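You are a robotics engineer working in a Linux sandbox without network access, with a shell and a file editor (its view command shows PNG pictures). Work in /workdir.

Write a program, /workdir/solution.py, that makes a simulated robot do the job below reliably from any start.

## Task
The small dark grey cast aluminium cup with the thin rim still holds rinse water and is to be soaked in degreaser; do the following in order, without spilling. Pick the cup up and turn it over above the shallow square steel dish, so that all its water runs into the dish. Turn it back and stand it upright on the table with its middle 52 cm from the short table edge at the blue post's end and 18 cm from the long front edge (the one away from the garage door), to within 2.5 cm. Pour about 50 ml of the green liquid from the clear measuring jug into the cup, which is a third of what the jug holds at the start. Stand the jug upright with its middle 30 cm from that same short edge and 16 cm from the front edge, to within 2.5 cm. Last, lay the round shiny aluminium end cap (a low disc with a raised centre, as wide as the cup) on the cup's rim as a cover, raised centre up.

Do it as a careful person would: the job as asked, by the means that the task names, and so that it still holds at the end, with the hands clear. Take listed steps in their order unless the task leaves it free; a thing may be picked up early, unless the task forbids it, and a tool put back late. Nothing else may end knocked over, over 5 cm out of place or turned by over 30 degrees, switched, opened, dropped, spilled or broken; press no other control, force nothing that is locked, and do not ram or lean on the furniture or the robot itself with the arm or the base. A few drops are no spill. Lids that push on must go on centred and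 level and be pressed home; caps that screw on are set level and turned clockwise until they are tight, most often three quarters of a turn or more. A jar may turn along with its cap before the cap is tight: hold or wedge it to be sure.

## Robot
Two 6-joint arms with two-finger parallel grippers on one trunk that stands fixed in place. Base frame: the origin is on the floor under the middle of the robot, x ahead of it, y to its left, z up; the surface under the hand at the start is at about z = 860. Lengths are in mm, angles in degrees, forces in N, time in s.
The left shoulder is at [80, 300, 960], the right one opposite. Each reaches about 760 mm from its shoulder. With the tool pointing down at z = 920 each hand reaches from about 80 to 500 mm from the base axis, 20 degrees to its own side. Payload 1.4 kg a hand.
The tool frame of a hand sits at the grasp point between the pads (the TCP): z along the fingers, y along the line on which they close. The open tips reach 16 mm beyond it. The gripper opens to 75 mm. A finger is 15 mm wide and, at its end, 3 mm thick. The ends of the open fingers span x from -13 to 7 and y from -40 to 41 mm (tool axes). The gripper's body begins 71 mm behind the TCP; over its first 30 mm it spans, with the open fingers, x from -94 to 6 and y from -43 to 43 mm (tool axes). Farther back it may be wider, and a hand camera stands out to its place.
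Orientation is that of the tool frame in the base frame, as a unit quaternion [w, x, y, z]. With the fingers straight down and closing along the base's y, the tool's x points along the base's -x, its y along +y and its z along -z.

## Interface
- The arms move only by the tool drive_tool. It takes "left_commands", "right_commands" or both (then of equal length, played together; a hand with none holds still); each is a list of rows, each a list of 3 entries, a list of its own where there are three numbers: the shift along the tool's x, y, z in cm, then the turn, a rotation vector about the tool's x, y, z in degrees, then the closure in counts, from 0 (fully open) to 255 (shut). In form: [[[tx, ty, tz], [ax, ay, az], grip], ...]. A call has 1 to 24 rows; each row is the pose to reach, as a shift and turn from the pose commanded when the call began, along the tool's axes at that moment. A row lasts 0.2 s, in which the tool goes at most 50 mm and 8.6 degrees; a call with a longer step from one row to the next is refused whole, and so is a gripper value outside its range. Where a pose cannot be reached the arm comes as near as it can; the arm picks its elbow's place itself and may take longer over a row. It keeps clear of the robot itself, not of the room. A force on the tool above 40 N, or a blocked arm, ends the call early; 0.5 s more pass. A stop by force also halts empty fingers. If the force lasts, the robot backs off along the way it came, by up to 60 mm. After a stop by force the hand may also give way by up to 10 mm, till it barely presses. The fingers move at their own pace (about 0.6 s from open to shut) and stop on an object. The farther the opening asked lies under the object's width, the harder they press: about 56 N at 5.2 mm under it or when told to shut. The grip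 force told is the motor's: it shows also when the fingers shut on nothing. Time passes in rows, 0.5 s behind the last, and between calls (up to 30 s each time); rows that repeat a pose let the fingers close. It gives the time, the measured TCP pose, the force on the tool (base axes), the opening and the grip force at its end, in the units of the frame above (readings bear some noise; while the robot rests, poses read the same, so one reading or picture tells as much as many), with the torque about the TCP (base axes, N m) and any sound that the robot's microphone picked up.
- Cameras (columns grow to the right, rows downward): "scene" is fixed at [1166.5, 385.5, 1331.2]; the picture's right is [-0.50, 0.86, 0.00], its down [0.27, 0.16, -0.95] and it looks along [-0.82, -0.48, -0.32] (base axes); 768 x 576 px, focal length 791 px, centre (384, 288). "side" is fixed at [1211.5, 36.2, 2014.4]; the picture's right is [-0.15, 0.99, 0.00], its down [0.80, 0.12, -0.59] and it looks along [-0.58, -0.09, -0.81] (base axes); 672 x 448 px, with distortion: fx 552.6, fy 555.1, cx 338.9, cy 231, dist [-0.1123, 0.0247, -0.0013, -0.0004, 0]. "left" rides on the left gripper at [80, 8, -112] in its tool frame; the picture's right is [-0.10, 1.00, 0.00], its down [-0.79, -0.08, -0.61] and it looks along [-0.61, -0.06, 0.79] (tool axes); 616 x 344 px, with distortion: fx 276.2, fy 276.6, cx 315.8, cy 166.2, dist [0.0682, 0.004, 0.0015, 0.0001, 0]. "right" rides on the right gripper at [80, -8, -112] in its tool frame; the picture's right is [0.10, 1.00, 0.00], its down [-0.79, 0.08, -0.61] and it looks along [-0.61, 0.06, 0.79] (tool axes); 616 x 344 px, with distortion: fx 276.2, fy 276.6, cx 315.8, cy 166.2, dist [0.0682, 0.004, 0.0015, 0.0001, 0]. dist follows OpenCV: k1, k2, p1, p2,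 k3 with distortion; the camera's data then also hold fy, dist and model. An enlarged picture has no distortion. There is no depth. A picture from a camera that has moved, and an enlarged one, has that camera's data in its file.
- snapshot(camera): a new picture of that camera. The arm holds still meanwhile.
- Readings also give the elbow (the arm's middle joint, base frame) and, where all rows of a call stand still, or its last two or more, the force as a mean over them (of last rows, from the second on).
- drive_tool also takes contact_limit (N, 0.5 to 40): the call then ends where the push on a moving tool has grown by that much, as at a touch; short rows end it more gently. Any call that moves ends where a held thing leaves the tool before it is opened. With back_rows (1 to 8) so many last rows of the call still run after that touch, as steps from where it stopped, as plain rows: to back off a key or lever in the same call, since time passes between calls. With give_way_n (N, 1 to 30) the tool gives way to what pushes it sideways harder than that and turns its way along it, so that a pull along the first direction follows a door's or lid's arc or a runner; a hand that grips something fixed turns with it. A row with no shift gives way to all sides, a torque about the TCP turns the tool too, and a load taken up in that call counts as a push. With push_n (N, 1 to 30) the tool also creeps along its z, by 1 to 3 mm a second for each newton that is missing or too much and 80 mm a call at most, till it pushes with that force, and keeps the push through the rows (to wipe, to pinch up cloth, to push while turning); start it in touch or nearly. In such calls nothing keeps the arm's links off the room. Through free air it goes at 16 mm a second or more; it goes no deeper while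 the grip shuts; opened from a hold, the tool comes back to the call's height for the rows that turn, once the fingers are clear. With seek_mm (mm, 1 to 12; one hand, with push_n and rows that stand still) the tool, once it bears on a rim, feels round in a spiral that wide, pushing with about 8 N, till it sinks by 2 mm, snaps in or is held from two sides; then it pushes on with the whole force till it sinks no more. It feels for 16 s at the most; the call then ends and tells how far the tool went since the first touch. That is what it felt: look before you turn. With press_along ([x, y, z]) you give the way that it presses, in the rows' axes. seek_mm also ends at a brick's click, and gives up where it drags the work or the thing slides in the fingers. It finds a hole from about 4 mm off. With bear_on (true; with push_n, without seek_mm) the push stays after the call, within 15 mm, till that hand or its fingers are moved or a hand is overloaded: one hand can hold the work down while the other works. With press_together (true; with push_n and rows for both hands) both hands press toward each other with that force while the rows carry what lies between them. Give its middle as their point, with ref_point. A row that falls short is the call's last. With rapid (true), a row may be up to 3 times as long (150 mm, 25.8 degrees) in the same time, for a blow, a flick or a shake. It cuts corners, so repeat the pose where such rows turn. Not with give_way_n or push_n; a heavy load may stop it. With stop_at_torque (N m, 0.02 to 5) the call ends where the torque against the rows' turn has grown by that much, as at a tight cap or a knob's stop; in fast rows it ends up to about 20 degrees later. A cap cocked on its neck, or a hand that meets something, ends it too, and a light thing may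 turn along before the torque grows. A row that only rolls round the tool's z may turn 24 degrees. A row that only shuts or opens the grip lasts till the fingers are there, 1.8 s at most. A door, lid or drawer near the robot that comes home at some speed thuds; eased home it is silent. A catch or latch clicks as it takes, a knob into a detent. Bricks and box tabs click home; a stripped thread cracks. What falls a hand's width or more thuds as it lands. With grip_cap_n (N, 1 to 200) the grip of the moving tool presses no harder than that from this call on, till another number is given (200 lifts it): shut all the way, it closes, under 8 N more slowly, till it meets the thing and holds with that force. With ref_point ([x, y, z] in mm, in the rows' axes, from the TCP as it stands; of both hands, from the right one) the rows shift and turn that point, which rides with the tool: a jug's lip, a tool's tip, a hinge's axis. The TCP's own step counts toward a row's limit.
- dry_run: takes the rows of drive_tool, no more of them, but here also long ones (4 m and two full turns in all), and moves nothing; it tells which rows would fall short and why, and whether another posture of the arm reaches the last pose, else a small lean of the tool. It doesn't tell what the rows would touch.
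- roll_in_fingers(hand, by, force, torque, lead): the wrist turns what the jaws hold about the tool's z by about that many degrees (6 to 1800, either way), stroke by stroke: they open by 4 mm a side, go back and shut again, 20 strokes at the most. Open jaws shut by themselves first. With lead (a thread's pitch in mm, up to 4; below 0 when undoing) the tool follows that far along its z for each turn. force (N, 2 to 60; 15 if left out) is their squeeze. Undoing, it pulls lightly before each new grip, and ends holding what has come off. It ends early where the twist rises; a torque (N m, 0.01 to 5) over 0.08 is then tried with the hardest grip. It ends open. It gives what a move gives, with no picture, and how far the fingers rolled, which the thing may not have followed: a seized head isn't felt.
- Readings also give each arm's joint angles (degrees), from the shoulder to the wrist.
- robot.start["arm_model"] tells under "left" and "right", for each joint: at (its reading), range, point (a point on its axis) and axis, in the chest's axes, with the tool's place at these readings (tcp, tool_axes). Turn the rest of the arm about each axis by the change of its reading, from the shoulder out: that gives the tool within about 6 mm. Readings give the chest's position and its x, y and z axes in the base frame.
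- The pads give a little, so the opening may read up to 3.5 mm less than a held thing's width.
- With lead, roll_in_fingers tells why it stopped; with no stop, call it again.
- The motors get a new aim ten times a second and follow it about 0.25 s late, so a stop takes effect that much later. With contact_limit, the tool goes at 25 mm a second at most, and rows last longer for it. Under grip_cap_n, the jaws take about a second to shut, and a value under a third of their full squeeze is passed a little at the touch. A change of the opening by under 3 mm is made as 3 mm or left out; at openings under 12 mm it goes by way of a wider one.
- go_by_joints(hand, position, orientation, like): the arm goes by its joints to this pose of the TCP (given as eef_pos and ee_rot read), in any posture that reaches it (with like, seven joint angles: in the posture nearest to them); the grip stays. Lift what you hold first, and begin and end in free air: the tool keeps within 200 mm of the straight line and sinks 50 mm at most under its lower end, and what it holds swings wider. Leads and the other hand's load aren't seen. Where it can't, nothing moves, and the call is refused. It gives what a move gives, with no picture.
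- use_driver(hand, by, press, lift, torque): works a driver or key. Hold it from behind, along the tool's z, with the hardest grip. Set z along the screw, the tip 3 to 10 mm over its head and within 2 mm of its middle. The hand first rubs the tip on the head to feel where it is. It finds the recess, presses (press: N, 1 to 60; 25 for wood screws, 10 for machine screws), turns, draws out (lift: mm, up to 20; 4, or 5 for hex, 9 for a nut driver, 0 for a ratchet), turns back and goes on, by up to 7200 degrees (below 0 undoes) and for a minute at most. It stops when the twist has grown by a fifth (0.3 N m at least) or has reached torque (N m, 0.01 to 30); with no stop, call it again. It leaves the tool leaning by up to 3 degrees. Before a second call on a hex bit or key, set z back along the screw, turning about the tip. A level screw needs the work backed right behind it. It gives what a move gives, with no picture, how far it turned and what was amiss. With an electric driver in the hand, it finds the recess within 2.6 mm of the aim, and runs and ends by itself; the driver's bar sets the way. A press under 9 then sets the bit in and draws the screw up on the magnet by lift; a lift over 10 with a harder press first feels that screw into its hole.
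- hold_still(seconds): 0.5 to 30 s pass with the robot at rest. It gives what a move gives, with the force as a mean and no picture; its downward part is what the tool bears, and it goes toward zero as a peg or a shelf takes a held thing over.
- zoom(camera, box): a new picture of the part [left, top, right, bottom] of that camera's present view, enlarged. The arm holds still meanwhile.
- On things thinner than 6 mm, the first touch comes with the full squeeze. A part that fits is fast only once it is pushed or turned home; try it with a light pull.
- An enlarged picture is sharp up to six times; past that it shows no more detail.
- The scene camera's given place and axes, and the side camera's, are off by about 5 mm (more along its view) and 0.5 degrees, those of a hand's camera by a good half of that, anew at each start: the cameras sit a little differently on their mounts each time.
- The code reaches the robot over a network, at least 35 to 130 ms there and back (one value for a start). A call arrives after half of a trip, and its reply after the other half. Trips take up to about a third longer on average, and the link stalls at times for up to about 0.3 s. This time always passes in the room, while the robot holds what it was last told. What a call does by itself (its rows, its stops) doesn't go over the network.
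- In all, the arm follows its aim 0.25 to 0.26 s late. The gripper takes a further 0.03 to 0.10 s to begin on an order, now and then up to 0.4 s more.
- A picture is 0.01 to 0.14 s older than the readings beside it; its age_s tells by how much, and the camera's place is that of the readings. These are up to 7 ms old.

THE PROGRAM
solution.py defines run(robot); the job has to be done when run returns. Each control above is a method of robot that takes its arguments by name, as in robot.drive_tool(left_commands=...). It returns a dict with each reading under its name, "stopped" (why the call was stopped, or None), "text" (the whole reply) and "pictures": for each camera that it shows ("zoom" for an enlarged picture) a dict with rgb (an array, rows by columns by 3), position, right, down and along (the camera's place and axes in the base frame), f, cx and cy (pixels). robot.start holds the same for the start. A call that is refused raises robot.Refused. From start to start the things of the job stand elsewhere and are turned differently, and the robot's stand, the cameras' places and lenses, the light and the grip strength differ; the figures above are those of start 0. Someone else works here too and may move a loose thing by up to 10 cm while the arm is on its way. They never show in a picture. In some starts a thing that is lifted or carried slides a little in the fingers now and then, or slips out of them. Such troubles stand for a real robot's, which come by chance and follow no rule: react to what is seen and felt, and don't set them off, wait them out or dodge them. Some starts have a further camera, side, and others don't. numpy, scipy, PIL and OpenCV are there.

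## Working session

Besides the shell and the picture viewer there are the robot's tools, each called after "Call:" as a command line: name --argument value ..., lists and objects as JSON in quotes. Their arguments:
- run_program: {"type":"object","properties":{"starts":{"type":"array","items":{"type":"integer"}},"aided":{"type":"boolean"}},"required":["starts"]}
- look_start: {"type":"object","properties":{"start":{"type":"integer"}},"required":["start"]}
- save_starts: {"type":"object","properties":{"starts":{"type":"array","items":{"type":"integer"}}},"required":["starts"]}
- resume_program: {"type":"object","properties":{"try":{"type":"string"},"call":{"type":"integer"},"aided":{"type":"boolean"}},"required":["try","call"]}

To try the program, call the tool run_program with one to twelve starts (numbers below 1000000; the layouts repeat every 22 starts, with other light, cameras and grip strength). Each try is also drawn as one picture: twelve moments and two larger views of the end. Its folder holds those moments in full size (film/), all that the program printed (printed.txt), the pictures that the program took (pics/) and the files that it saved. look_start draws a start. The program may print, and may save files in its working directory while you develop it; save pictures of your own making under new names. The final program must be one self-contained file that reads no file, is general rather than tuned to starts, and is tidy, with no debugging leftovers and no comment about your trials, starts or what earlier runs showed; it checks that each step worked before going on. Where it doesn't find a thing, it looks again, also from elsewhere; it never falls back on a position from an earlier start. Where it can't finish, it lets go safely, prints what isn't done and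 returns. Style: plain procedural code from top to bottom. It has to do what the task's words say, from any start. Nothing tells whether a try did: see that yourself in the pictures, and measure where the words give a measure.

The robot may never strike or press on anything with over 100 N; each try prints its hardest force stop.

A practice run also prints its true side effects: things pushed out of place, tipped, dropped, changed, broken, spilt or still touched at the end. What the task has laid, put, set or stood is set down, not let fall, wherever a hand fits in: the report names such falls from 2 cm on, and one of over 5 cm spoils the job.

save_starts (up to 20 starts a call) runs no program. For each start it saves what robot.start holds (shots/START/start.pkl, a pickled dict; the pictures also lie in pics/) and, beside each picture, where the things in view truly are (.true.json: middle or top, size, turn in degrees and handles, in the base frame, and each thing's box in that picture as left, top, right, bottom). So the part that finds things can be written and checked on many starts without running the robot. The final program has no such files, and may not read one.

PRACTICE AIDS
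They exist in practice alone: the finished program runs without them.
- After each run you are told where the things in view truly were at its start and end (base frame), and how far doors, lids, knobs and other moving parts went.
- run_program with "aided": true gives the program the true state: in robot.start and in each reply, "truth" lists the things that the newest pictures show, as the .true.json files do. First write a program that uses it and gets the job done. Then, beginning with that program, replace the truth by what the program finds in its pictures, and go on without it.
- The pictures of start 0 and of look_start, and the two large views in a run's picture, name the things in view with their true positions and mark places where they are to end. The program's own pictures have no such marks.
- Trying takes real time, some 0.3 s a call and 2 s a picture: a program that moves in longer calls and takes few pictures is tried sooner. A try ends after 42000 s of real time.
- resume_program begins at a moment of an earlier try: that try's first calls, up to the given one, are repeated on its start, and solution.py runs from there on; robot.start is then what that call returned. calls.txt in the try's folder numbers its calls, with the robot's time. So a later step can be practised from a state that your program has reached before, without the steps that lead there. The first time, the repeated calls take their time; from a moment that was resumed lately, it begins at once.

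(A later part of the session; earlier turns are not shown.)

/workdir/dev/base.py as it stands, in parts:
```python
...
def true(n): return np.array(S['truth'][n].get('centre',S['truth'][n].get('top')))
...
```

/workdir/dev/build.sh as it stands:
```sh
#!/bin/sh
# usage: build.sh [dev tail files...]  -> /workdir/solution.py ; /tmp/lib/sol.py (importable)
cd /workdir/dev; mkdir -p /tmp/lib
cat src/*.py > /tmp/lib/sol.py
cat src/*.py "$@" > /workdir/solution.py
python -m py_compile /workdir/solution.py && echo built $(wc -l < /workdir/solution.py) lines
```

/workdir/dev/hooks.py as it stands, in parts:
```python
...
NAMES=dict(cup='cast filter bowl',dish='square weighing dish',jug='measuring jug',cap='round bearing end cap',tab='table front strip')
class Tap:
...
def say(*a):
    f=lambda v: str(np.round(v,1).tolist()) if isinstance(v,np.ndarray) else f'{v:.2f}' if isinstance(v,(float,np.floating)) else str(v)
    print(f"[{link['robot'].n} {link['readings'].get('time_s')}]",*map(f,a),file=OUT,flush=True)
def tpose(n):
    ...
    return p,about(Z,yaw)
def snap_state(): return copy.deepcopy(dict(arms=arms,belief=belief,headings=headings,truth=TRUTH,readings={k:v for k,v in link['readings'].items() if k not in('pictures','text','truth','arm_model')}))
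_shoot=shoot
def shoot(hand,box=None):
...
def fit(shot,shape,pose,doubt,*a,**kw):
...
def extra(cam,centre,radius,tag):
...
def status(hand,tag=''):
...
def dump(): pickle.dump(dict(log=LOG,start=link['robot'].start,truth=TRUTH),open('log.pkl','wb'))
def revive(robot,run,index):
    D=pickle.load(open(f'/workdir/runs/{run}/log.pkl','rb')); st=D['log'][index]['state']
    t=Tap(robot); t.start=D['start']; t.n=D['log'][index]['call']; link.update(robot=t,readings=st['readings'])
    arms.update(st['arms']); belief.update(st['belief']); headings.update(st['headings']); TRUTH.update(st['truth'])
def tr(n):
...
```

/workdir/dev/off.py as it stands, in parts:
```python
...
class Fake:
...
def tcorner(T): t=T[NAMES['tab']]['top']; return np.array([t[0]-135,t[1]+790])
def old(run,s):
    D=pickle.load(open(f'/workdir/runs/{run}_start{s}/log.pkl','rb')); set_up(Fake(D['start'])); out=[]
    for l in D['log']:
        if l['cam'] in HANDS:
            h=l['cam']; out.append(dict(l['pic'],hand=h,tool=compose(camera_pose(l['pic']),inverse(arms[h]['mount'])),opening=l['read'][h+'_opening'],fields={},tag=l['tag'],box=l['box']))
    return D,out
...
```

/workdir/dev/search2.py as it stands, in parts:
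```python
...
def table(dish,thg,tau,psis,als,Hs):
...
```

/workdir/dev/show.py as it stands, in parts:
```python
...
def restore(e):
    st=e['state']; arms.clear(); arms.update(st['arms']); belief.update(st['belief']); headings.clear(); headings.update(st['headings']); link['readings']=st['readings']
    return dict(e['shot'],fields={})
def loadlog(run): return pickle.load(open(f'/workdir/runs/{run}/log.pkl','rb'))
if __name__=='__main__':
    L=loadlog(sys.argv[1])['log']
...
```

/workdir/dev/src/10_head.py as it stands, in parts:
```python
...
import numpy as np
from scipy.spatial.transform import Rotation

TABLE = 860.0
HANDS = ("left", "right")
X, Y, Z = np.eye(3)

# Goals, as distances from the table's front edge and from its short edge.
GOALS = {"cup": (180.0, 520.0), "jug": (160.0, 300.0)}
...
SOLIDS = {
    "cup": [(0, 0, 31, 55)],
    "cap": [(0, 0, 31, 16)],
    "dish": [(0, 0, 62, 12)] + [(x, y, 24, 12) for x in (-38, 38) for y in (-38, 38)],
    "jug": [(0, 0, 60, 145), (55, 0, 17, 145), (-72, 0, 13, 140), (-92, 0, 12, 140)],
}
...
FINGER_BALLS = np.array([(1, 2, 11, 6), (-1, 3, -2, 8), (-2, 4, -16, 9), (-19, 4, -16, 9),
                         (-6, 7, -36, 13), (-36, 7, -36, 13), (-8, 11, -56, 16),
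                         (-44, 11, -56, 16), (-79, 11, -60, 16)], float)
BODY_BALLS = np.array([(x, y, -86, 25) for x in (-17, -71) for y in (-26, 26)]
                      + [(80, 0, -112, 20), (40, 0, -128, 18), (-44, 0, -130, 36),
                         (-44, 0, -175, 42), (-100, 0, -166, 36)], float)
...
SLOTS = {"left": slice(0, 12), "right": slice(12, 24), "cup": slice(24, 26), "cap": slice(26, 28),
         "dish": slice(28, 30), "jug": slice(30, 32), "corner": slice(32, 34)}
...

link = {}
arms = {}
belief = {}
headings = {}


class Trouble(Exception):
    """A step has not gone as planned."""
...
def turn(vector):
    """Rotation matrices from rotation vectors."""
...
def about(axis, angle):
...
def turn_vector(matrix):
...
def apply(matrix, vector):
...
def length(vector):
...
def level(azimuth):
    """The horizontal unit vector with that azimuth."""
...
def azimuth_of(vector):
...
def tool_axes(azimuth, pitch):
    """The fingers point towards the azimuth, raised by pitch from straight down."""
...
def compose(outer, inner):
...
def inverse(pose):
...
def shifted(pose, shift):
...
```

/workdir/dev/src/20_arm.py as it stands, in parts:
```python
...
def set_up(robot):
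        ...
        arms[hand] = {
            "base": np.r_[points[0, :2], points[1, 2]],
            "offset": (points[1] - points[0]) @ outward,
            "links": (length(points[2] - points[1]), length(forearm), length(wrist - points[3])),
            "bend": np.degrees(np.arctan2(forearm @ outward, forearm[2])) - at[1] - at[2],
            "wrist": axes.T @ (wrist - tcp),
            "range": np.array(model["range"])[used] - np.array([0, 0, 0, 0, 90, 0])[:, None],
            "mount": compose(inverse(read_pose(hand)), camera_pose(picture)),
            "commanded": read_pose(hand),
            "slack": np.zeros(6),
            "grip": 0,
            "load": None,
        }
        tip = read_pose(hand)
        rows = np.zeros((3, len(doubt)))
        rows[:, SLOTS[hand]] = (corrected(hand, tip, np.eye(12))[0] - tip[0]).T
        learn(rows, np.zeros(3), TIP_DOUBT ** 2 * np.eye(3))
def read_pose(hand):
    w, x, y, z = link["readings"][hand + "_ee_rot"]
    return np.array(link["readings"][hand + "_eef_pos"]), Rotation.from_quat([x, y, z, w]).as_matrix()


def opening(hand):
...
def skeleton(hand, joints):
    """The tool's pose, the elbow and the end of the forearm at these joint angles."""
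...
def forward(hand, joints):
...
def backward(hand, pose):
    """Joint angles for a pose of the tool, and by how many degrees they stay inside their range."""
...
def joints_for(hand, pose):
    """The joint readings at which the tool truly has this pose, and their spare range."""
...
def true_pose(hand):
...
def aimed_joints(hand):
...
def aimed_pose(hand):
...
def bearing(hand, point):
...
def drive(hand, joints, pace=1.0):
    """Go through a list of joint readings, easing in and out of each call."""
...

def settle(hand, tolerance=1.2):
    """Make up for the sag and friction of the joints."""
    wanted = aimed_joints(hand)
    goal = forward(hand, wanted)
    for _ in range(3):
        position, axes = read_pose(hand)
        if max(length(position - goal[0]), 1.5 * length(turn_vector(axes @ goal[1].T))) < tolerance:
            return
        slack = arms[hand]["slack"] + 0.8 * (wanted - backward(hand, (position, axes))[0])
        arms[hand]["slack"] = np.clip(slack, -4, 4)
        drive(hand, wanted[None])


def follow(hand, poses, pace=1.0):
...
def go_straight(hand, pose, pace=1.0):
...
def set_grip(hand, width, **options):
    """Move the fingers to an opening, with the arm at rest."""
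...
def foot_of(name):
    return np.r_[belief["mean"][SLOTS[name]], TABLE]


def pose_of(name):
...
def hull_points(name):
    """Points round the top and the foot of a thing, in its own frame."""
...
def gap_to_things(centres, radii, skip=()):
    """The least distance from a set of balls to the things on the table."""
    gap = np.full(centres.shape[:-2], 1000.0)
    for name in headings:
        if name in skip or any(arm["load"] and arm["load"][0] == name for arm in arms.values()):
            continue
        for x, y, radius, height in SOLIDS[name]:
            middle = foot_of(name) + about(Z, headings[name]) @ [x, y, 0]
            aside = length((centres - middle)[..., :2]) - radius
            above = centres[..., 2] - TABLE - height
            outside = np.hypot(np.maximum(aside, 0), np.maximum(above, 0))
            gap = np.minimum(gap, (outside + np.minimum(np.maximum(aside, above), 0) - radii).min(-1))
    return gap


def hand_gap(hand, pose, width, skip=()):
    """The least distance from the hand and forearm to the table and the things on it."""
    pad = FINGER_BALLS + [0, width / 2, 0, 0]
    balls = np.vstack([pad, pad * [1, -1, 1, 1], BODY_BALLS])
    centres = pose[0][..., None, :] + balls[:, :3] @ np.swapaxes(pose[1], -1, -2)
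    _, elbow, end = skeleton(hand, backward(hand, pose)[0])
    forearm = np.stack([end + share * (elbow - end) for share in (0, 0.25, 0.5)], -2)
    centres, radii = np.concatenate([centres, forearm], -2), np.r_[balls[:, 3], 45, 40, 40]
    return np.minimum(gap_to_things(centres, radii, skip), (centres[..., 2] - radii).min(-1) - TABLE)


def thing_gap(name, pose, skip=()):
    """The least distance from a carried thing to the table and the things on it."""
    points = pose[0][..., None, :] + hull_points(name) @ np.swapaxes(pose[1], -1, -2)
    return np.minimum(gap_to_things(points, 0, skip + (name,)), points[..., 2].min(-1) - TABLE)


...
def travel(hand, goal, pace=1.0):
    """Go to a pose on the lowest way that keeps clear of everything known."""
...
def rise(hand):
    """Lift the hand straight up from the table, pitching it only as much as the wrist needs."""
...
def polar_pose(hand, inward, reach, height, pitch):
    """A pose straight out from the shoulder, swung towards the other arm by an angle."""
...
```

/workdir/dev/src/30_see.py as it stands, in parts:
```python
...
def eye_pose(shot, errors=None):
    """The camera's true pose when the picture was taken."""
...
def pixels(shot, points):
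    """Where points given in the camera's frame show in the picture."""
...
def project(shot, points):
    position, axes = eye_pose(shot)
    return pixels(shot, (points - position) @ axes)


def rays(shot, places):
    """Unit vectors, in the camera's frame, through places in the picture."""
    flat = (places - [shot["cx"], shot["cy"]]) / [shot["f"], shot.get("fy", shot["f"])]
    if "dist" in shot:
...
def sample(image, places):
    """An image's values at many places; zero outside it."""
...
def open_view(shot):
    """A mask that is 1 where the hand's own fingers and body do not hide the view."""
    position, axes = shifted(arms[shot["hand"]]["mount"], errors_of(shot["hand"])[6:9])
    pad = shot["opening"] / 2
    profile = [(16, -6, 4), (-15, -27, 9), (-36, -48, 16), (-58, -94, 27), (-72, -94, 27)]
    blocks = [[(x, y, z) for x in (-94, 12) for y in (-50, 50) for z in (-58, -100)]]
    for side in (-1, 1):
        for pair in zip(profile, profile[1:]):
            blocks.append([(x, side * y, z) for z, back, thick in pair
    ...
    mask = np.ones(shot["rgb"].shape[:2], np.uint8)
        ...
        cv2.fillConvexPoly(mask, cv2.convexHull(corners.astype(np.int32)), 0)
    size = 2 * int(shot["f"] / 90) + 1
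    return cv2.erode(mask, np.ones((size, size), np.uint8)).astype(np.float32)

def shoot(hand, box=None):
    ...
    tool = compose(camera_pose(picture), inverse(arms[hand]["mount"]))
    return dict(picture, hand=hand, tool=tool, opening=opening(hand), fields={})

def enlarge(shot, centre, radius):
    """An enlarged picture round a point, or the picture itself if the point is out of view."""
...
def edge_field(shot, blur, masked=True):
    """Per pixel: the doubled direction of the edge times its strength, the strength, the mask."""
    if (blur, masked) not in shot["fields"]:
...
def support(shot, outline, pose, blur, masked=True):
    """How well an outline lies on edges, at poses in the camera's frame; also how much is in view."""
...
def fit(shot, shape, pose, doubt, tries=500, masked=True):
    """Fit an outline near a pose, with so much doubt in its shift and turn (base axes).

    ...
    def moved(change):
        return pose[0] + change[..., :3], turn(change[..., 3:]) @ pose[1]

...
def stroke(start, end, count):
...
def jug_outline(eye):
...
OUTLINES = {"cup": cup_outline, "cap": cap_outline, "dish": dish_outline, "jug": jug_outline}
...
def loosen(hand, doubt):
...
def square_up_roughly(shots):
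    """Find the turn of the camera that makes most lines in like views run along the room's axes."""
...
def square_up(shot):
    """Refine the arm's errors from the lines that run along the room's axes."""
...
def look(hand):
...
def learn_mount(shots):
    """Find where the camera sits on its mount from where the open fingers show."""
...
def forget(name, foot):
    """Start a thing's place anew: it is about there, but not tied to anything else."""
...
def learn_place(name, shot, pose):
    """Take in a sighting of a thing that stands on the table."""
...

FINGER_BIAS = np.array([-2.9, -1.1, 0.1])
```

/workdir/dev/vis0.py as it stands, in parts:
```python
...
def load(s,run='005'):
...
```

View /tmp/a.png

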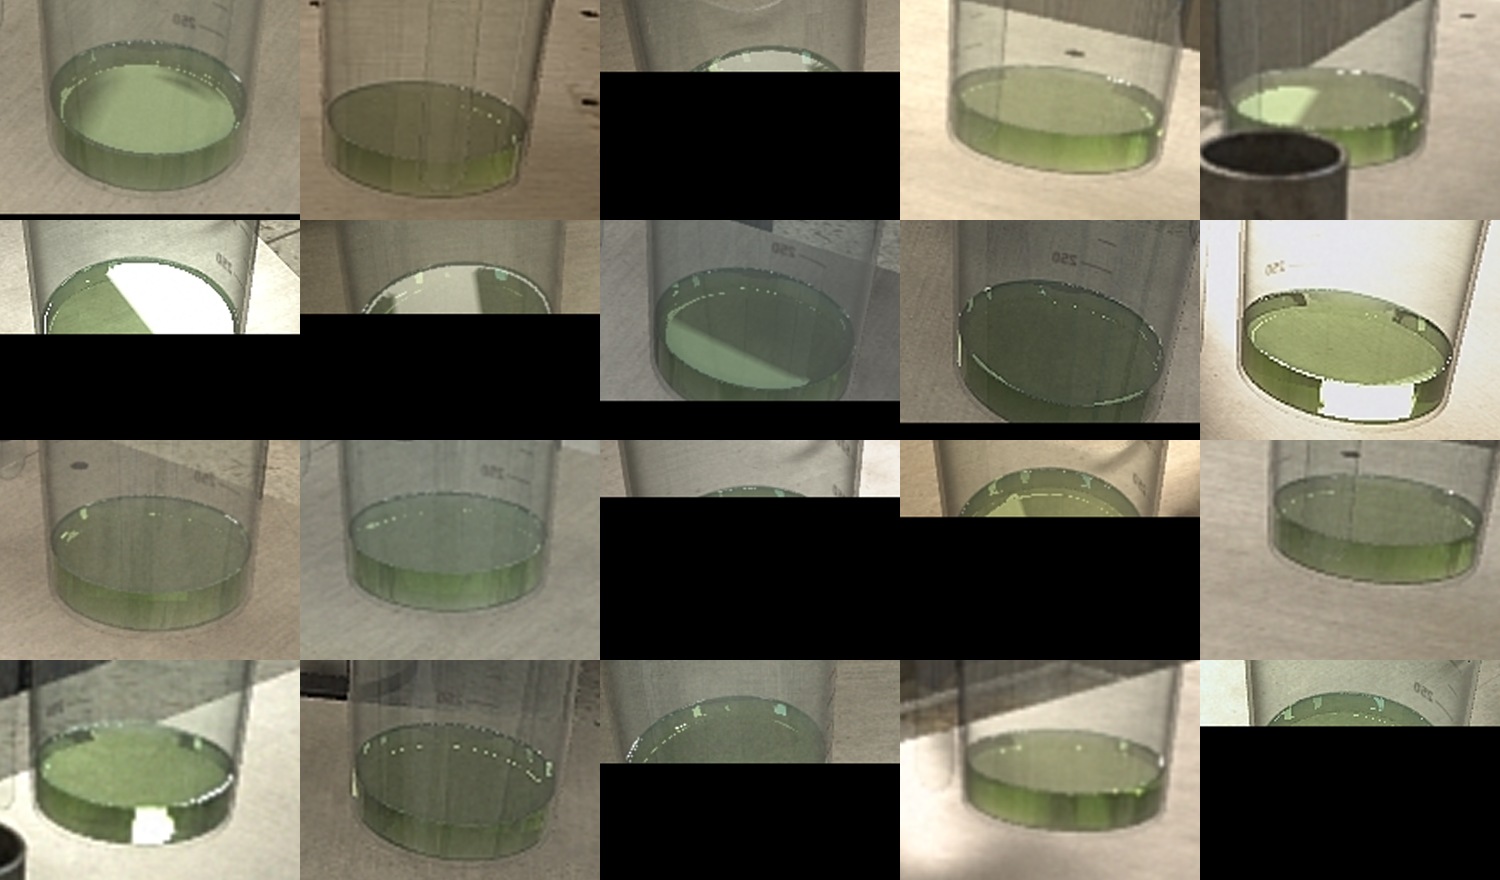

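```bash
cd /workdir/dev; python - <<'E'
import re
def sub(f,a,b):
    s=open(f).read(); assert s.count(a)==1,(f,a,s.count(a)); open(f,'w').write(s.replace(a,b))
f='src/20_arm.py'
sub(f,'''    return np.r_[belief["mean"][SLOTS[name]], TABLE]
''','''    return np.r_[belief["mean"][SLOTS[name]], TABLE + progress.get(name + " raised", 0)]
''')
sub(f,'''    headings.clear()
''','''    headings.clear()
    progress.clear()
''')
sub(f,'above = centres[..., 2] - TABLE - height','above = centres[..., 2] - middle[2] - height')
s=open(f).read(); a=s.index('def hand_gap'); b=s.index('def thing_gap')
s=s[:a]+'''def arm_balls(hand, pose, width):
    """Centres and radii of balls that cover the hand and the forearm."""
    pad = FINGER_BALLS + [0, width / 2, 0, 0]
    balls = np.vstack([pad, pad * [1, -1, 1, 1], BODY_BALLS])
    centres = pose[0][..., None, :] + balls[:, :3] @ np.swapaxes(pose[1], -1, -2)
    _, elbow, end = skeleton(hand, backward(hand, pose)[0])
    forearm = np.stack([end + share * (elbow - end) for share in np.linspace(0, 1, 5)], -2)
    return np.concatenate([centres, forearm], -2), np.r_[balls[:, 3], np.full(5, 43.0)]


def room_taken(hand, poses):
    """One list of the balls that an arm and its load fill at some poses."""
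    centres, radii = arm_balls(hand, poses, opening(hand))
    if arms[hand]["load"]:
        name, seat = arms[hand]["load"]
        position, axes = compose(poses, seat)
        points = position[..., None, :] + hull_points(name) @ np.swapaxes(axes, -1, -2)
        centres, radii = np.concatenate([centres, points], -2), np.r_[radii, np.full(points.shape[-2], 8.0)]
    return centres.reshape(-1, 3), np.resize(radii, centres.size // 3)


def gap_to_balls(centres, radii, others):
    distances = cdist(centres.reshape(-1, 3), others[0]) - others[1]
    return (distances.min(1).reshape(centres.shape[:-1]) - radii).min(-1)


def hand_gap(hand, pose, width, skip=()):
    """The least distance from the hand and forearm to the table, the things and the other arm."""
    centres, radii = arm_balls(hand, pose, width)
    return np.min([gap_to_things(centres, radii, skip), (centres[..., 2] - radii).min(-1) - TABLE,
                   gap_to_balls(centres, radii, room_taken(OTHER[hand], true_pose(OTHER[hand]))) - 10], axis=0)


'''+s[b:]
open(f,'w').write(s)
sub(f,'''def settle(hand, tolerance=1.2):
    """Make up for the sag and friction of the joints."""
    wanted = aimed_joints(hand)
    goal = forward(hand, wanted)
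    for _ in range(3):
        position, axes = read_pose(hand)
        if max(length(position - goal[0]), 1.5 * length(turn_vector(axes @ goal[1].T))) < tolerance:
            return
        slack = arms[hand]["slack"] + 0.8 * (wanted - backward(hand, (position, axes))[0])
        arms[hand]["slack"] = np.clip(slack, -4, 4)
        drive(hand, wanted[None])
''','''def take_up_slack(hand, share):
    """Add part of what the joints lag behind their aim to all further commands."""
    lag = aimed_joints(hand) - backward(hand, read_pose(hand))[0]
    arms[hand]["slack"] = np.clip(arms[hand]["slack"] + share * lag, -MOST_SLACK, MOST_SLACK)


def settle(hand, tolerance=1.2):
    """Make up for the sag and friction of the joints."""
    wanted = aimed_joints(hand)
    goal = forward(hand, wanted)
    for _ in range(4):
        position, axes = read_pose(hand)
        if max(length(position - goal[0]), 1.5 * length(turn_vector(axes @ goal[1].T))) < tolerance:
            return
        take_up_slack(hand, 0.8)
        drive(hand, wanted[None], 0.3)


def relax(hand):
    """Go to the same aim without making up for a load."""
    wanted = aimed_joints(hand)
    arms[hand]["slack"] = np.zeros(6)
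    drive(hand, wanted[None], 0.1)
''')
f='src/10_head.py'
sub(f,'from scipy.spatial.transform','from scipy.spatial.distance import cdist\nfrom scipy.spatial.transform')
sub(f,'HANDS = ("left", "right")\n','HANDS = ("left", "right")\nOTHER = {"left": "right", "right": "left"}\n')
sub(f,'headings = {}\n','headings = {}\nprogress = {}\n')
sub(f,'''
link = {}''','''MOST_SLACK = np.array([2.5, 4, 4, 7, 7, 7])
FINGER_BIAS = np.array([-2.9, -1.1, 0.1])

# Views of the table: swing towards the other arm, reach, height and pitch of the hand.
VIEWS = {"left": [(0, 320, 250, 30), (32, 330, 250, 26), (-15, 220, 200, 8), (10, 210, 200, 8)],
         "right": [(32, 330, 250, 26), (0, 320, 250, 30), (15, 250, 220, 16), (0, 210, 200, 8)]}
MORE_VIEWS = [(-12, 280, 230, 24), (14, 340, 260, 26), (45, 300, 240, 20), (22, 220, 200, 8)]
PARKED = (-15, 220, 210, 10)
WATCHER = {"jug": "left", "dish": "right", "cup": "right", "cap": "right"}
VIEW_RADIUS = {"cup": 50, "cap": 42, "dish": 90, "jug": 125}
GOOD_FIT = {"cup": 0.45, "cap": 0.42, "dish": 0.38, "jug": 0.27}

# Grips: pitches of the fingers, best first; openings before and during the hold.
PITCHES = {"cup": (52, 55, 58, 48, 44), "cap": (45, 48, 51, 54, 40, 35), "jug": (66, 70, 62)}
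WIDE = {"cup": 75, "cap": 75, "jug": 30}
HELD = {"cup": (57, 65), "cap": (57, 65), "jug": (6, 14)}
LOAD_DOUBT = {"cup": 0.4, "cap": 0.2, "jug": 1.0}
CARRY_PACE = 0.5

SPOUT = np.array([70.0, 0, 144])
CUP_HEIGHT, CUP_BORE = 55.0, 28.0

link = {}''')
f='src/30_see.py'
s=open(f).read(); s=s[:s.index('\n\nFINGER_BIAS = ')].rstrip('\n')+'\n'; open(f,'w').write(s)
sub(f,'''    """A mask that is 1 where the hand's own fingers and body do not hide the view."""''','''    """A mask that is 1 where neither hand hides the view."""''')
sub(f,'''    size = 2 * int(shot["f"] / 90) + 1
''','''    position, axes = eye_pose(shot)
    for centre, radius in zip((shot["other arm"][0] - position) @ axes, shot["other arm"][1]):
        if centre[2] > 0.5 * length(centre):
            place = np.clip(pixels(shot, centre), -9000, 9000).astype(int).tolist()
            cv2.circle(mask, place, int(radius * shot["f"] / centre[2]), 0, -1)
    size = 2 * int(shot["f"] / 90) + 1
''')
sub(f,'''    return dict(picture, hand=hand, tool=tool, opening=opening(hand), fields={})''','''    other = arm_balls(OTHER[hand], true_pose(OTHER[hand]), opening(OTHER[hand]))
    return {**picture, "hand": hand, "tool": tool, "opening": opening(hand), "other arm": other, "fields": {}}''')
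sub(f,'''return pose[0] + change[..., :3], turn(change[..., 3:]) @ pose[1]''','''return pose[0] + change[..., :3], pose[1] @ turn(change[..., 3:])''')
sub(f,'''with so much doubt in its shift and turn (base axes).''','''with so much doubt in its shift (base axes) and turn (own axes).''')
sub('off.py',"fields={},tag","fields={},**{'other arm':(np.zeros((0,3)),np.zeros(0))},tag")
sub('hooks.py',"headings=headings,truth","headings=headings,progress=progress,truth")
sub('hooks.py',"headings.update(st['headings']);","headings.update(st['headings']); progress.update(st['progress']);")
sub('show.py',"link['readings']=st['readings']\n    return dict(e['shot'],fields={})","link['readings']=st['readings']; progress.clear(); progress.update(st.get('progress',{}))\n    return {'other arm':(np.zeros((0,3)),np.zeros(0)),**e['shot'],'fields':{}}")
E
cat > src/40_find.py <<'E'


# ---------------------------------------------------------------- finding things

def greenness(shot):
    if "green" not in shot["fields"]:
        image = np.log(cv2.GaussianBlur(shot["rgb"].astype(np.float32), (0, 0), 1) + 12)
        shot["fields"]["green"] = image @ np.float32([-0.7, 1, -0.3])
    return shot["fields"]["green"]


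def find_corner(shots):
    """Find the table's front edge together with the short edge at which it ends on the left."""
    def edge_support(start, end, shifts):
        outline = stroke(start, end, int(length(end - start) / 4))
        total, seen = np.sum([support(shot, outline, compose(inverse(eye_pose(shot)), (shifts, np.eye(3))), 0.8)
                              for shot in shots], axis=0)
        return total / (seen + 0.3)

    fronts = np.arange(200.0, 700)[:, None] * X + TABLE * Z
    marks, best = edge_support(-400 * Y, 400 * Y, fronts), (1.0, None)
    for _ in range(4):
        front = fronts[marks.argmax()]
        corners = front + np.arange(200.0, 900)[:, None] * Y
        ends = (marks.max() + edge_support(5 * X, 250 * X, corners)
                + edge_support(-80 * Y, 0 * Y, corners) - edge_support(0 * Y, 80 * Y, corners))
        if ends.max() > best[0]:
            best = ends.max(), corners[ends.argmax()]
        marks[length(fronts - front) < 15] = -1
    if best[1] is not None:
        forget("corner", best[1])
    return best[1] is not None


def likeness(shot, name, feet, heading):
    """How much a picture looks as if the thing stood at each of many places; how much is in view."""
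    eye = eye_pose(shot)
    if name == "jug":
        circles = np.vstack([radius * level(np.arange(0.0, 360, 20)) for radius in (20, 42, 75)])
        places = project(shot, feet[:, None] + circles + 12 * Z)
        seen = sample(open_view(shot), places).reshape(-1, 3, 18)
        green = (seen * sample(greenness(shot), places).reshape(-1, 3, 18)).sum(2) / (seen.sum(2) + 1e-6)
        share = seen.mean(2).min(1)
        return share * np.minimum(4 * (green[:, :2].mean(1) - green[:, 2]), 1), share
    facing = np.full(len(feet), heading) if name == "dish" else azimuth_of(eye[0] - feet)
    outline = OUTLINES[name](np.array([1.2, 0, 1]) * (eye[0][2] - TABLE))
    return support(shot, outline, compose(inverse(eye), (feet, about(Z, facing))), 1.2)


def candidates(shots, name):
    """The likeliest poses of a thing on the front part of the table, best first."""
    step = 7.0 if name in ("dish", "jug") else 3.5
    grid = np.meshgrid(np.arange(20, 340, step), np.arange(-1050, -20, step), [0])
    feet, found, poses = foot_of("corner") + np.stack(grid, -1).reshape(-1, 3), [], []
    in_view = [(sample(open_view(shot), project(shot, feet)[:, None])[:, 0] > 0.5)
               & (length(feet - eye_pose(shot)[0]) < 750) for shot in shots]
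    for heading in np.arange(0.0, 90, 7.5) if name == "dish" else [90.0]:
        sums = np.zeros((2, len(feet)))
        for shot, near in zip(shots, in_view):
            if near.any():
                sums[:, near] += likeness(shot, name, feet[near], heading)
        found.append(np.c_[sums[0] / (sums[1] + 0.5), feet, np.full(len(feet), heading)])
    found = np.vstack(found)
    for other in headings:
        found = found[length(found[:, 1:4] - foot_of(other)) > 50]
    for _ in range(4):
        best = found[found[:, 0].argmax()]
        poses.append((best[1:4], about(Z, best[4])))
        found = found[length(found[:, 1:4] - best[1:4]) > 40]
    return poses


def watch(hand, point, facing=None, elevation=45, distance=340, floor=180, keep_off=None):
    """Bring a hand to where its camera sees a point, as nearly as possible from the wished side."""
    facing = bearing(hand, point) if facing is None else facing
    changes = np.stack(np.meshgrid(np.arange(-40, 41, 10), [-20, -12, -6, 0, 5], [0, 50, 100, 170, 250],
                                   np.arange(-100, 101, 20)), -1).reshape(-1, 4)
    azimuth, elevation, distance, spin = (changes + [facing, elevation, distance, 0.0]).T
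    line = tool_axes(azimuth, 90 - elevation)
    axes = line @ about(Z, spin) @ about(Y, 21)
    tools = point - distance[:, None] * line[..., 2] - axes @ arms[hand]["mount"][0], axes
    room = np.min([joints_for(hand, tools)[1], hand_gap(hand, tools, opening(hand)) - 20,
                   tools[0][:, 2] - TABLE - floor, foot_of("corner")[0] + 230 - tools[0][:, 0]], axis=0)
    if keep_off:
        room = np.minimum(room, gap_to_balls(*arm_balls(hand, tools, opening(hand)), keep_off) - 25)
    best = (5 * np.minimum(room, 6) - np.abs(changes) @ [0.15, 0.4, 0.04, 0.03]).argmax()
    if room[best] < 0:
        raise Trouble(f"the {hand} camera has no clear view")
    travel(hand, (tools[0][best], axes[best]))


def jug_heading(shot, foot):
    """The heading at which the jug's handle and spout lie best on edges."""
    eye = eye_pose(shot)
    poses = [(foot, axes) for axes in about(Z, np.arange(0.0, 360, 2))]
    marks = [support(shot, jug_outline(compose(inverse(pose), eye)[0]), compose(inverse(eye), pose), 1.5)[0]
             for pose in poses]
    return poses[int(np.argmax(marks))][1]


def sight(hand, name, expected=None, doubt=5.0):
    """Look closely at a thing that should be standing at about that pose, and learn its place."""
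    pose = expected or pose_of(name)
    close = enlarge(look(hand), pose[0] + SOLIDS[name][0][3] / 2 * Z, VIEW_RADIUS[name] + 2 * doubt)
    if name == "jug" and expected:
        foot = fit(close, jug_outline, pose, [doubt, doubt, 2, 0, 0, 0], 1000)[0][0]
        pose, doubt = (foot, jug_heading(close, foot)), 3
    spin = 4 if name in ("dish", "jug") else 0
    pose, quality, seen = fit(close, OUTLINES[name], pose, [doubt, doubt, 3, 0, 0, spin], 1000)
    if quality < GOOD_FIT[name] or seen < 0.45:
        return False
    learn_place(name, close, pose)
    return True


def tour(hand, views):
    shots = []
    for view in views:
        travel(hand, polar_pose(hand, *view))
        shots.append(shoot(hand))
    return shots


def search(hand, name, shots=()):
    """Look closely at the likeliest places for a thing, and from other views if it is not there."""
    headings.pop(name, None)
    for views in (VIEWS[hand], MORE_VIEWS):
        shots = shots or tour(hand, views)
        for pose in candidates(shots, name):
            watch(hand, pose[0])
            if sight(hand, name, pose, 8):
                return
        shots = ()
    raise Trouble(f"the {name} cannot be found")


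def confirm(hand, name):
    """Check from above that a thing stands at its known place, and search for it if not."""
    if name in headings:
        watch(hand, foot_of(name))
        if sight(hand, name) or sight(hand, name, pose_of(name), 15):
            return
    search(hand, name)


def survey():
    """Learn the arms' errors, the table's edges and the places of all things."""
    shots = {}
    for hand in HANDS:
        rise(hand)
    for hand in HANDS:
        shots[hand] = tour(hand, VIEWS[hand])
        square_up_roughly(shots[hand])
        learn_mount(shots[hand])
        for shot in shots[hand]:
            square_up(shot)
    shots = shots["left"] + shots["right"]
    if not (find_corner(shots) or find_corner(shots + tour("left", MORE_VIEWS))):
        raise Trouble("the table's corner cannot be found")
    for name, hand in WATCHER.items():
        search(hand, name, shots)
        if hand == "left":
            travel(hand, polar_pose(hand, *PARKED))
E
cat > src/50_hold.py <<'E'


# ---------------------------------------------------------------- picking up and setting down

def held_pose(hand):
    return compose(true_pose(hand), arms[hand]["load"][1])


def holding(hand, pose):
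    """The tool's pose that brings the held thing to a pose."""
    return compose(pose, inverse(arms[hand]["load"][1]))


def check_seat(hand):
    """Measure how the held thing sits in the fingers; the other hand's camera sees the jug."""
    name = arms[hand]["load"][0]
    if not HELD[name][0] < opening(hand) < HELD[name][1]:
        raise Trouble(f"the {name} is not between the fingers")
    shot = look(OTHER[hand] if name == "jug" else hand)
    expected = held_pose(hand)
    close = enlarge(shot, expected[0] + SOLIDS[name][0][3] / 2 * expected[1][:, 2], VIEW_RADIUS[name])
    for doubt in (2.5, 7):
        pose, quality, _ = fit(close, OUTLINES[name], expected, [doubt] * 5 + [doubt * (name == "jug")], 1500)
        if quality > GOOD_FIT[name]:
            arms[hand]["load"] = name, compose(inverse(true_pose(hand)), pose)
            return
    raise Trouble(f"the {name} does not sit well in the fingers")


def grasp_on(name, pitch):
    """The tool's pose in the thing's own frame when it grips it."""
    axes = tool_axes(-90 if name == "jug" else 0, pitch)
    if name == "cap":
        return np.array([2.0, 0, -2]) - apply(axes, [7, 0, 16]), axes
    return np.broadcast_to([-95.0, -4, 72] if name == "jug" else [0, 0, 38.0], axes.shape[:-1]), axes


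def ease(hand, pose, width, skip=(), backs=(0, 40, 80, 120)):
    """How much room the hand has on its straight way to a pose, in the joints and on the table."""
    poses = [shifted(pose, 8 * Z - back * pose[1][..., 2]) for back in backs]
    return np.min([np.minimum(2 * joints_for(hand, each)[1], hand_gap(hand, each, width, skip))
                   for each in poses], axis=0)


def plan_grasp(hand, name, destination):
    """The best pitch and heading for gripping a thing that has to go to that destination."""
    pitches = np.array(PITCHES[name], float)[:, None]
    sides = np.arange(-45.0, 46, 5)
    grasp = grasp_on(name, pitches + 0 * sides)
    facing = bearing(hand, foot_of(name)) + sides if name != "jug" else headings[name] + 0 * sides
    room = ease(hand, compose((foot_of(name), about(Z, facing)), grasp), WIDE[name], (name,))
    facing_there = bearing(hand, destination) + sides + (90 if name == "jug" else 0)
    there = compose((destination, about(Z, facing_there)), grasp)
    room = np.minimum(room, ease(hand, there, WIDE[name], (name, "cup"), (0, 40)).max(1)[:, None])
    merit = np.minimum(room, 14) - 0.05 * np.abs(sides) - 0.1 * np.abs(pitches - pitches[0])
    row, column = np.unravel_index(merit.argmax(), merit.shape)
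    if room[row, column] < -3:
        raise Trouble(f"there is no room to grip the {name}")
    return pitches[row, 0], facing[column]


def pick_up(hand, name, destination):
    pitch, facing = plan_grasp(hand, name, destination)
    grasp = grasp_on(name, pitch)
    set_grip(hand, WIDE[name])
    for back in (120, 55, 0):
        upright = about(Z, headings[name] if name == "jug" else facing)
        tool = compose((foot_of(name), upright), grasp)
        pose = shifted(tool, 5 * Z * (name == "cap") - back * tool[1][:, 2])
        if back == 120:
            travel(hand, pose)
        else:
            go_straight(hand, pose, 0.5)
        settle(hand)
        if (back or name != "jug") and not sight(hand, name):
            raise Trouble(f"the {name} is not where it was")
    if name == "cap":
        go_straight(hand, compose((foot_of(name), upright), grasp), 0.1)
    set_grip(hand, 0)
    arms[hand]["load"] = name, compose(inverse(true_pose(hand)), (foot_of(name), upright))
    if name == "jug":
        watch(OTHER[hand], foot_of(name) + 80 * Z, None, 35, 400)
    check_seat(hand)
    progress.pop(name + " raised", None)
    go_straight(hand, shifted(aimed_pose(hand), 20 * Z), 0.2)
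    loosen(hand, LOAD_DOUBT[name] * np.array([0, 0.3, 0.3, 1, 1, 1, 0, 0, 0, 0, 0, 0]))
    settle(hand)
    check_seat(hand)


def plan_landing(hand, foot, skip=()):
    """The axes with which the held thing is best set down there."""
    name = arms[hand]["load"][0]
    sides = np.arange(-45.0, 46, 5)
    facing = sides + (headings[name] if name == "jug" else bearing(hand, foot))
    room = ease(hand, holding(hand, (foot, about(Z, facing))), WIDE[name], skip, (0, 40, 80))
    return about(Z, facing[(np.minimum(room, 14) - 0.05 * np.abs(sides)).argmax()])


def let_go(hand):
    name, pose = arms[hand]["load"][0], held_pose(hand)
    set_grip(hand, min(opening(hand) + 5, 75))
    set_grip(hand, WIDE[name])
    arms[hand]["load"] = None
    forget(name, pose[0])
    headings[name] = azimuth_of(pose[1][:, 0])
    tool = aimed_pose(hand)
    go_straight(hand, shifted(tool, 4 * Z - 60 * tool[1][:, 2]), 0.4)


def set_down(hand, foot):
    name = arms[hand]["load"][0]
    upright = plan_landing(hand, foot)
    travel(hand, holding(hand, (foot + 25 * Z, upright)), CARRY_PACE)
    if name == "jug":
        watch(OTHER[hand], foot + 80 * Z, None, 35, 400)
    for height in (25, 10):
        go_straight(hand, holding(hand, (foot + height * Z, upright)), 0.2)
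        settle(hand)
        check_seat(hand)
    go_straight(hand, holding(hand, (foot - 3 * Z, upright)), 0.08)
    relax(hand)
    let_go(hand)
E
cat > src/60_pour.py <<'E'


# ---------------------------------------------------------------- pouring
# A way of tipping is a dict: the rim point, the direction, and the rim point's place at each tilt.

def tipped(lip, place, direction, tilt):
    """The pose of a vessel tipped towards a direction, with a point of its rim held at a place."""
    axes = turn(level(direction + 90) * np.asarray(tilt)[..., None]) @ about(Z, direction - azimuth_of(lip))
    return place - apply(axes, lip), axes


def lowest_way(hand, lip, direction, tilts, spots, heights):
    """The way on which the lip stays lowest over the spots, for as many tilts as the arm has room."""
    name = arms[hand]["load"][0]
    vessel = tipped(lip, spots[:, None] + heights[:, None] * Z, direction, tilts[:, None] + 0 * heights)
    tool = holding(hand, vessel)
    spare = joints_for(hand, tool)[1]
    free = (spare > 2) & (hand_gap(hand, tool, opening(hand)) > 10) & (thing_gap(name, vessel) > 12)
    count = int(np.cumprod(free.any(1)).sum())
    lowest = free.argmax(1)[:count]
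    return {"lip": lip, "direction": direction, "tilts": tilts[:count],
            "places": spots[:count] + heights[lowest, None] * Z, "spare": spare[np.arange(count), lowest]}


def plan_emptying(hand):
    """The way on which the cup turns farthest, low over the dish."""
    def merit(way):
        return 10 * len(way["tilts"]) - 0.3 * way["places"][4:11, 2].mean()

    tilts = np.arange(0.0, 151, 10)
    ways = [lowest_way(hand, 30 * level(side) + CUP_HEIGHT * Z, bearing(hand, foot_of("dish")) + swing, tilts,
                       foot_of("dish") + 0 * tilts[:, None], np.arange(35.0, 170, 6))
            for side in (-30.0, -40, -50, -60) for swing in (-65, -75, -85, -95, -105)]
    ways = [way for way in ways if 110 in way["tilts"]]
    if not ways:
        raise Trouble("the cup cannot be turned over above the dish")
    return max(ways, key=merit)


def plan_pouring(hand, directions):
    """The way on which the jug starts beside the cup and its spout comes low over it."""
    def merit(way):
        return min(way["spare"].min(), 20) - way["places"][-4:, 2].mean() - 0.3 * way["places"][:, 2].mean()

    tilts = np.arange(0.0, 86, 5)
    short = np.interp(tilts, [0, 45], [42, 6])[:, None]
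    ways = [lowest_way(hand, SPOUT, direction, tilts, foot_of("cup") - short * level(direction),
                       np.arange(70.0, 240, 3)) for direction in directions]
    ways = [way for way in ways if 80 in way["tilts"]]
    if not ways:
        raise Trouble("the jug cannot be brought over the cup")
    return max(ways, key=merit)


def tipping(hand, way, first, last):
    """The tool's poses on a way of tipping, from one tilt to another."""
    angles = np.linspace(first, last, 2 + int(abs(last - first) / 2))
    places = np.array([np.interp(angles, way["tilts"], values) for values in way["places"].T]).T
    return holding(hand, tipped(way["lip"], places, way["direction"], angles))


def tipped_pose(hand, way, tilt):
    position, axes = tipping(hand, way, tilt, tilt)
    return position[0], axes[0]
E
cat > x4.py <<'E'
def goal_of(n): return foot_of('corner')+[GOALS[n][0],-GOALS[n][1],0]
def report():
    say('corner',foot_of('corner')[:2]-(np.array(TRUTH[NAMES['tab']]['top'][:2])+[-135,790]),*[f"{n} {(foot_of(n)-tpose(n)[0])[:2].round(1)}" for n in headings])
def run(robot):
    set_up(Tap(robot))
    try:
        survey(); report(); h='right'
        pick_up(h,'cup',goal_of('cup')); status(h,'picked')
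        way=plan_emptying(h); say('plan',way['lip'],way['direction'],way['tilts'][-1],way['places'][:,2]-TABLE)
        travel(h,tipped_pose(h,way,0),CARRY_PACE); settle(h); watch('left',foot_of('dish')); sight('left','dish'); check_seat(h); status(h,'over dish')
        marks=[0,35,60,80,100,way['tilts'][-1]]
        for a,b in zip(marks,marks[1:]):
            take_up_slack(h,0.6); follow(h,tipping(h,way,a,b),0.4 if b<40 or a>95 else 0.2); status(h,f'tilt {b}'); extra('scene',foot_of('dish')+40*Z,110,'empty'); enlarge(shoot('left'),foot_of('dish')+40*Z,100)
        link['robot'].hold_still(seconds=3)
        follow(h,tipping(h,way,marks[-1],0),0.8); settle(h); check_seat(h)
        travel('left',polar_pose('left',*PARKED))
        set_down(h,goal_of('cup')); sight(h,'cup'); report(); confirm(h,'dish'); confirm(h,'cup')
        h='left'
        pick_up(h,'jug',goal_of('jug')); status(h,'picked'); travel('right',polar_pose('right',*PARKED))
        way=plan_pouring(h,bearing(h,foot_of('cup'))+np.arange(40.,121,10)); say('plan',way['direction'],way['spare'].min(),way['places'][:,2]-TABLE)
        travel(h,tipped_pose(h,way,0),CARRY_PACE); settle(h)
        watch('right',foot_of('cup')+55*Z,way['direction']+90,52,260,100,room_taken(h,tuple(a[::6] for a in tipping(h,way,0,80)))); status('right'); say('eye',eye_pose(look('right'))[0]-foot_of('cup'))
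        sight('right','cup'); tilt=0
        for t in (0,35,52,59):
            follow(h,tipping(h,way,tilt,t),0.4 if t<40 else 0.2); tilt=t; settle(h); check_seat(h); status(h,f'tilt {t}'); way=plan_pouring(h,[way['direction']])
        go_straight(h,tipped_pose(h,way,tilt),0.1); settle(h); check_seat(h); shot=look('right')
        for t in [60,62,64,65,66,67,68,69,70,71,72]:
            take_up_slack(h,0.5); follow(h,tipping(h,way,tilt,t),0.05); tilt=t
            link['robot'].hold_still(seconds=1.5); enlarge(shot,foot_of('cup')+45*Z,45); status(h,f'tilt {t}')
            if t in (68,71): extra('scene',foot_of('cup')+60*Z,90,'pour')
        follow(h,tipping(h,way,tilt,50),0.3); link['robot'].hold_still(seconds=2); enlarge(shot,foot_of('cup')+45*Z,45)
        follow(h,tipping(h,way,50,0),0.4); settle(h); check_seat(h); status(h,'back'); enlarge(shot,foot_of('cup')+45*Z,45); travel('right',polar_pose('right',*PARKED))
        set_down(h,goal_of('jug')+7*Y); tr('jug'); sight(h,'jug'); confirm(h,'jug'); travel(h,polar_pose(h,*PARKED))
        h='right'; confirm(h,'cup'); confirm(h,'cap')
        pick_up(h,'cap',foot_of('cup')+55*Z); status(h,'picked')
        up=plan_landing(h,foot_of('cup')+55*Z,('cup',))
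        travel(h,holding(h,(foot_of('cup')+85*Z,up)),CARRY_PACE); settle(h); check_seat(h); sight(h,'cup')
        go_straight(h,holding(h,(foot_of('cup')+63*Z,up)),0.2); settle(h); check_seat(h); sight(h,'cup'); status(h,'above')
        go_straight(h,holding(h,(foot_of('cup')+52*Z,up)),0.08); enlarge(shoot(h),foot_of('cup')+55*Z,50); status(h,'down')
        let_go(h); progress['cap raised']=55; sight(h,'cap'); watch(h,foot_of('cap')); sight(h,'cap'); report(); travel(h,polar_pose(h,*PARKED))
    except Trouble as e: say('TROUBLE',e); print(e)
    finally: dump()
E
./build.sh hooks.py x4.py; cat > t_plan.py <<'E'
from off import *
import json,glob
def layout(i):
    st=pickle.load(open(f'/workdir/shots/{i}/start.pkl','rb')); T={}
    for f in glob.glob(f'/workdir/shots/{i}/pics/*.true.json'):
        for t in json.load(open(f))['things']: T[t['name']]=t
    set_up(Fake(st)); link['readings']=dict(st)
    for n in SOLIDS:
        p,R=tpose(T,n); forget(n,p); headings[n]=azimuth_of(R[:,0])
    forget('corner',tcorner(T))
    for h in HANDS: put(h,polar_pose(h,*PARKED))
    return T
def put(h,pose):
    x,y,z,w=Rotation.from_matrix(pose[1]).as_quat(); link['readings'].update({h+'_eef_pos':pose[0],h+'_ee_rot':[w,x,y,z]}); arms[h]['commanded']=pose
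def fdrive(h,j,pace=1): put(h,forward(h,j[-1]))
sol.drive=fdrive
def goal_of(n): return foot_of('corner')+[GOALS[n][0],-GOALS[n][1],0]
def eye(h,p):
    v=compose(true_pose(h),arms[h]['mount'])[0]-p; return f"az{azimuth_of(-v):.0f} el{np.degrees(np.arcsin(v[2]/length(v))):.0f} d{length(v):.0f}"
if __name__=='__main__':
  for i in map(int,sys.argv[1:]) if sys.argv[1:] else range(22):
   o=f'{i}'
   try:
    layout(i); t0=time.time()
    for h in HANDS: [travel(h,polar_pose(h,*v)) for v in VIEWS[h]+MORE_VIEWS+[PARKED]]
    for n,h in WATCHER.items(): watch(h,foot_of(n)); travel(h,polar_pose(h,*PARKED))
    g=plan_grasp('right','cup',goal_of('cup')); arms['right']['load']='cup',inverse(grasp_on('cup',g[0])); link['readings']['right_opening']=62
    w=plan_emptying('right'); o+=f" cup p{g[0]:.0f} | psi {azimuth_of(w['lip']):.0f} d{w['direction']-bearing('right',foot_of('dish')):.0f} max{w['tilts'][-1]:.0f} H{(w['places'][[0,4,6,8,10,-1],2]-TABLE).astype(int)}"
    put('right',tipped_pose('right',w,0)); watch('left',foot_of('dish')); o+=' '+eye('left',foot_of('dish'))
    for h in HANDS: put(h,polar_pose(h,*PARKED))
    arms['right']['load']=None; forget('cup',goal_of('cup')); link['readings']['right_opening']=75
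    g=plan_grasp('left','jug',goal_of('jug')); arms['left']['load']='jug',inverse(grasp_on('jug',g[0])); link['readings']['left_opening']=11
    h='left'; w=plan_pouring(h,bearing(h,foot_of('cup'))+np.arange(40.,121,10)); o+=f" | jug p{g[0]:.0f} d{w['direction']:.0f} s{w['spare'].min():.0f} H{(w['places'][[0,4,8,12,13,14,15],2]-TABLE).astype(int)}"
    put(h,tipped_pose(h,w,0)); watch('right',foot_of('cup')+55*Z,w['direction']+90,52,260,100,room_taken(h,tuple(a[::6] for a in tipping(h,w,0,80)))); o+=' '+eye('right',foot_of('cup')+55*Z)
    for h in HANDS: put(h,polar_pose(h,*PARKED))
    arms['left']['load']=None; forget('jug',goal_of('jug'))
    g=plan_grasp('right','cap',goal_of('cup')+55*Z); o+=f"| cap p{g[0]:.0f} s{g[1]-bearing('right',foot_of('cap')):.0f}"
   except Trouble as e: o+=f' TROUBLE {e}'
   print(o,round(time.time()-t0,1))
E
python t_plan.py
```

```text
built 1284 lines
0 cup p52 | psi -30 d-95 max130 H[83 71 53 35 47 89] az-52 el45 d510 | jug p66 d26 s25 H[208 148 124  88  76  70  70] az86 el40 d360| cap p45 s0 3.1
1 cup p52 | psi -30 d-95 max130 H[83 71 53 35 35 83] az-48 el45 d510 | jug p66 d34 s25 H[208 148 124  88  76  70  70] az94 el32 d360| cap p45 s0 2.8
2 cup p52 | psi -30 d-95 max130 H[83 71 53 35 35 83] az-52 el45 d510 | jug p66 d30 s25 H[208 148 124  88  76  70  70] az90 el40 d360| cap p45 s0 2.6
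3 cup p52 | psi -30 d-95 max130 H[83 71 53 35 41 89] az-51 el45 d510 | jug p66 d27 s24 H[208 148 124  88  76  70  70] az87 el40 d360| cap p45 s0 2.8
4 cup p52 | psi -30 d-95 max130 H[83 71 53 35 41 89] az-52 el45 d510 | jug p66 d31 s24 H[208 148 124  88  76  70  70] az91 el40 d360| cap p45 s0 2.8
5 cup p52 | psi -30 d-95 max130 H[83 71 53 35 47 89] az-49 el45 d510 | jug p66 d30 s25 H[208 148 124  88  76  70  70] az90 el40 d360| cap p45 s0 3.1
6 cup p52 | psi -30 d-85 max130 H[83 71 53 35 35 83] az-45 el45 d510 | jug p66 d36 s25 H[208 148 124  88  76  70  70] az86 el32 d360| cap p51 s-5 2.7
7 cup p52 | psi -30 d-95 max130 H[83 71 53 35 47 89] az-48 el45 d510 | jug p66 d34 s25 H[208 148 124  88  76  70  70] az94 el32 d360| cap p45 s0 2.8
8 cup p52 | psi -30 d-95 max130 H[83 71 53 35 41 89] az-50 el45 d510 | jug p66 d27 s24 H[208 148 124  88  76  70  70] az87 el40 d360| cap p45 s0 2.7
9 cup p52 | psi -30 d-85 max120 H[83 71 53 35 41 77] az-54 el39 d510 | jug p66 d26 s25 H[208 148 124  88  76  70  70] az86 el40 d360| cap p45 s0 2.6
10 cup p52 | psi -30 d-95 max130 H[83 71 53 35 41 89] az-51 el45 d510 | jug p66 d30 s25 H[208 160 124  88  76  70  70] az90 el40 d360| cap p45 s0 2.4
11 cup p52 | psi -30 d-95 max130 H[83 71 53 35 47 89] az-56 el45 d510 | jug p66 d26 s25 H[208 148 124  88  76  70  70] az86 el40 d360| cap p45 s0 2.9
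12 cup p52 | psi -40 d-85 max120 H[83 71 53 35 41 77] az-41 el45 d510 | jug p66 d36 s25 H[208 148 124  88  76  70  70] az86 el32 d360| cap p51 s0 2.7
13 cup p52 | psi -30 d-95 max130 H[83 71 53 35 47 89] az-48 el45 d510 | jug p66 d44 s35 H[208 148 124  88  76  70  70] az94 el32 d360| cap p45 s0 2.6
14 cup p52 | psi -30 d-95 max130 H[83 71 53 35 35 83] az-45 el45 d510 | jug p66 d36 s25 H[208 148 124  88  76  70  70] az86 el32 d360| cap p51 s-15 2.8
15 cup p52 | psi -30 d-95 max130 H[83 71 53 35 35 83] az-55 el45 d510 | jug p66 d26 s25 H[208 148 124  88  76  70  70] az86 el40 d360| cap p45 s0 2.9
16 cup p55 | psi -30 d-85 max130 H[83 71 53 35 35 83] az-49 el45 d510 | jug p66 d44 s25 H[208 148 124  88  76  70  70] TROUBLE the right camera has no clear view 2.7
17 cup p52 | psi -30 d-95 max130 H[83 71 53 35 35 83] az-55 el45 d510 | jug p66 d28 s26 H[208 148 124  88  76  70  70] az78 el32 d360| cap p45 s0 2.5
18 cup p52 | psi -30 d-95 max130 H[83 71 53 35 35 83] az-52 el45 d510 | jug p66 d31 s24 H[208 148 124  88  76  70  70] az91 el40 d360| cap p45 s0 2.6
19 cup p52 | psi -30 d-95 max130 H[83 71 53 35 41 89] az-52 el45 d510 | jug p66 d32 s26 H[208 148 124  88  76  70  70] az82 el32 d360| cap p48 s0 2.5
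20 cup p52 | psi -30 d-95 max130 H[83 71 53 35 35 89] az-53 el45 d510 | jug p66 d26 s25 H[208 148 124  88  76  70  70] az86 el40 d360| cap p45 s0 2.8
21 cup p52 | psi -30 d-95 max130 H[83 71 53 35 35 83] az-53 el45 d510 | jug p66 d30 s25 H[208 148 124  88  76  70  70] az90 el40 d360| cap p45 s0 2.6
```

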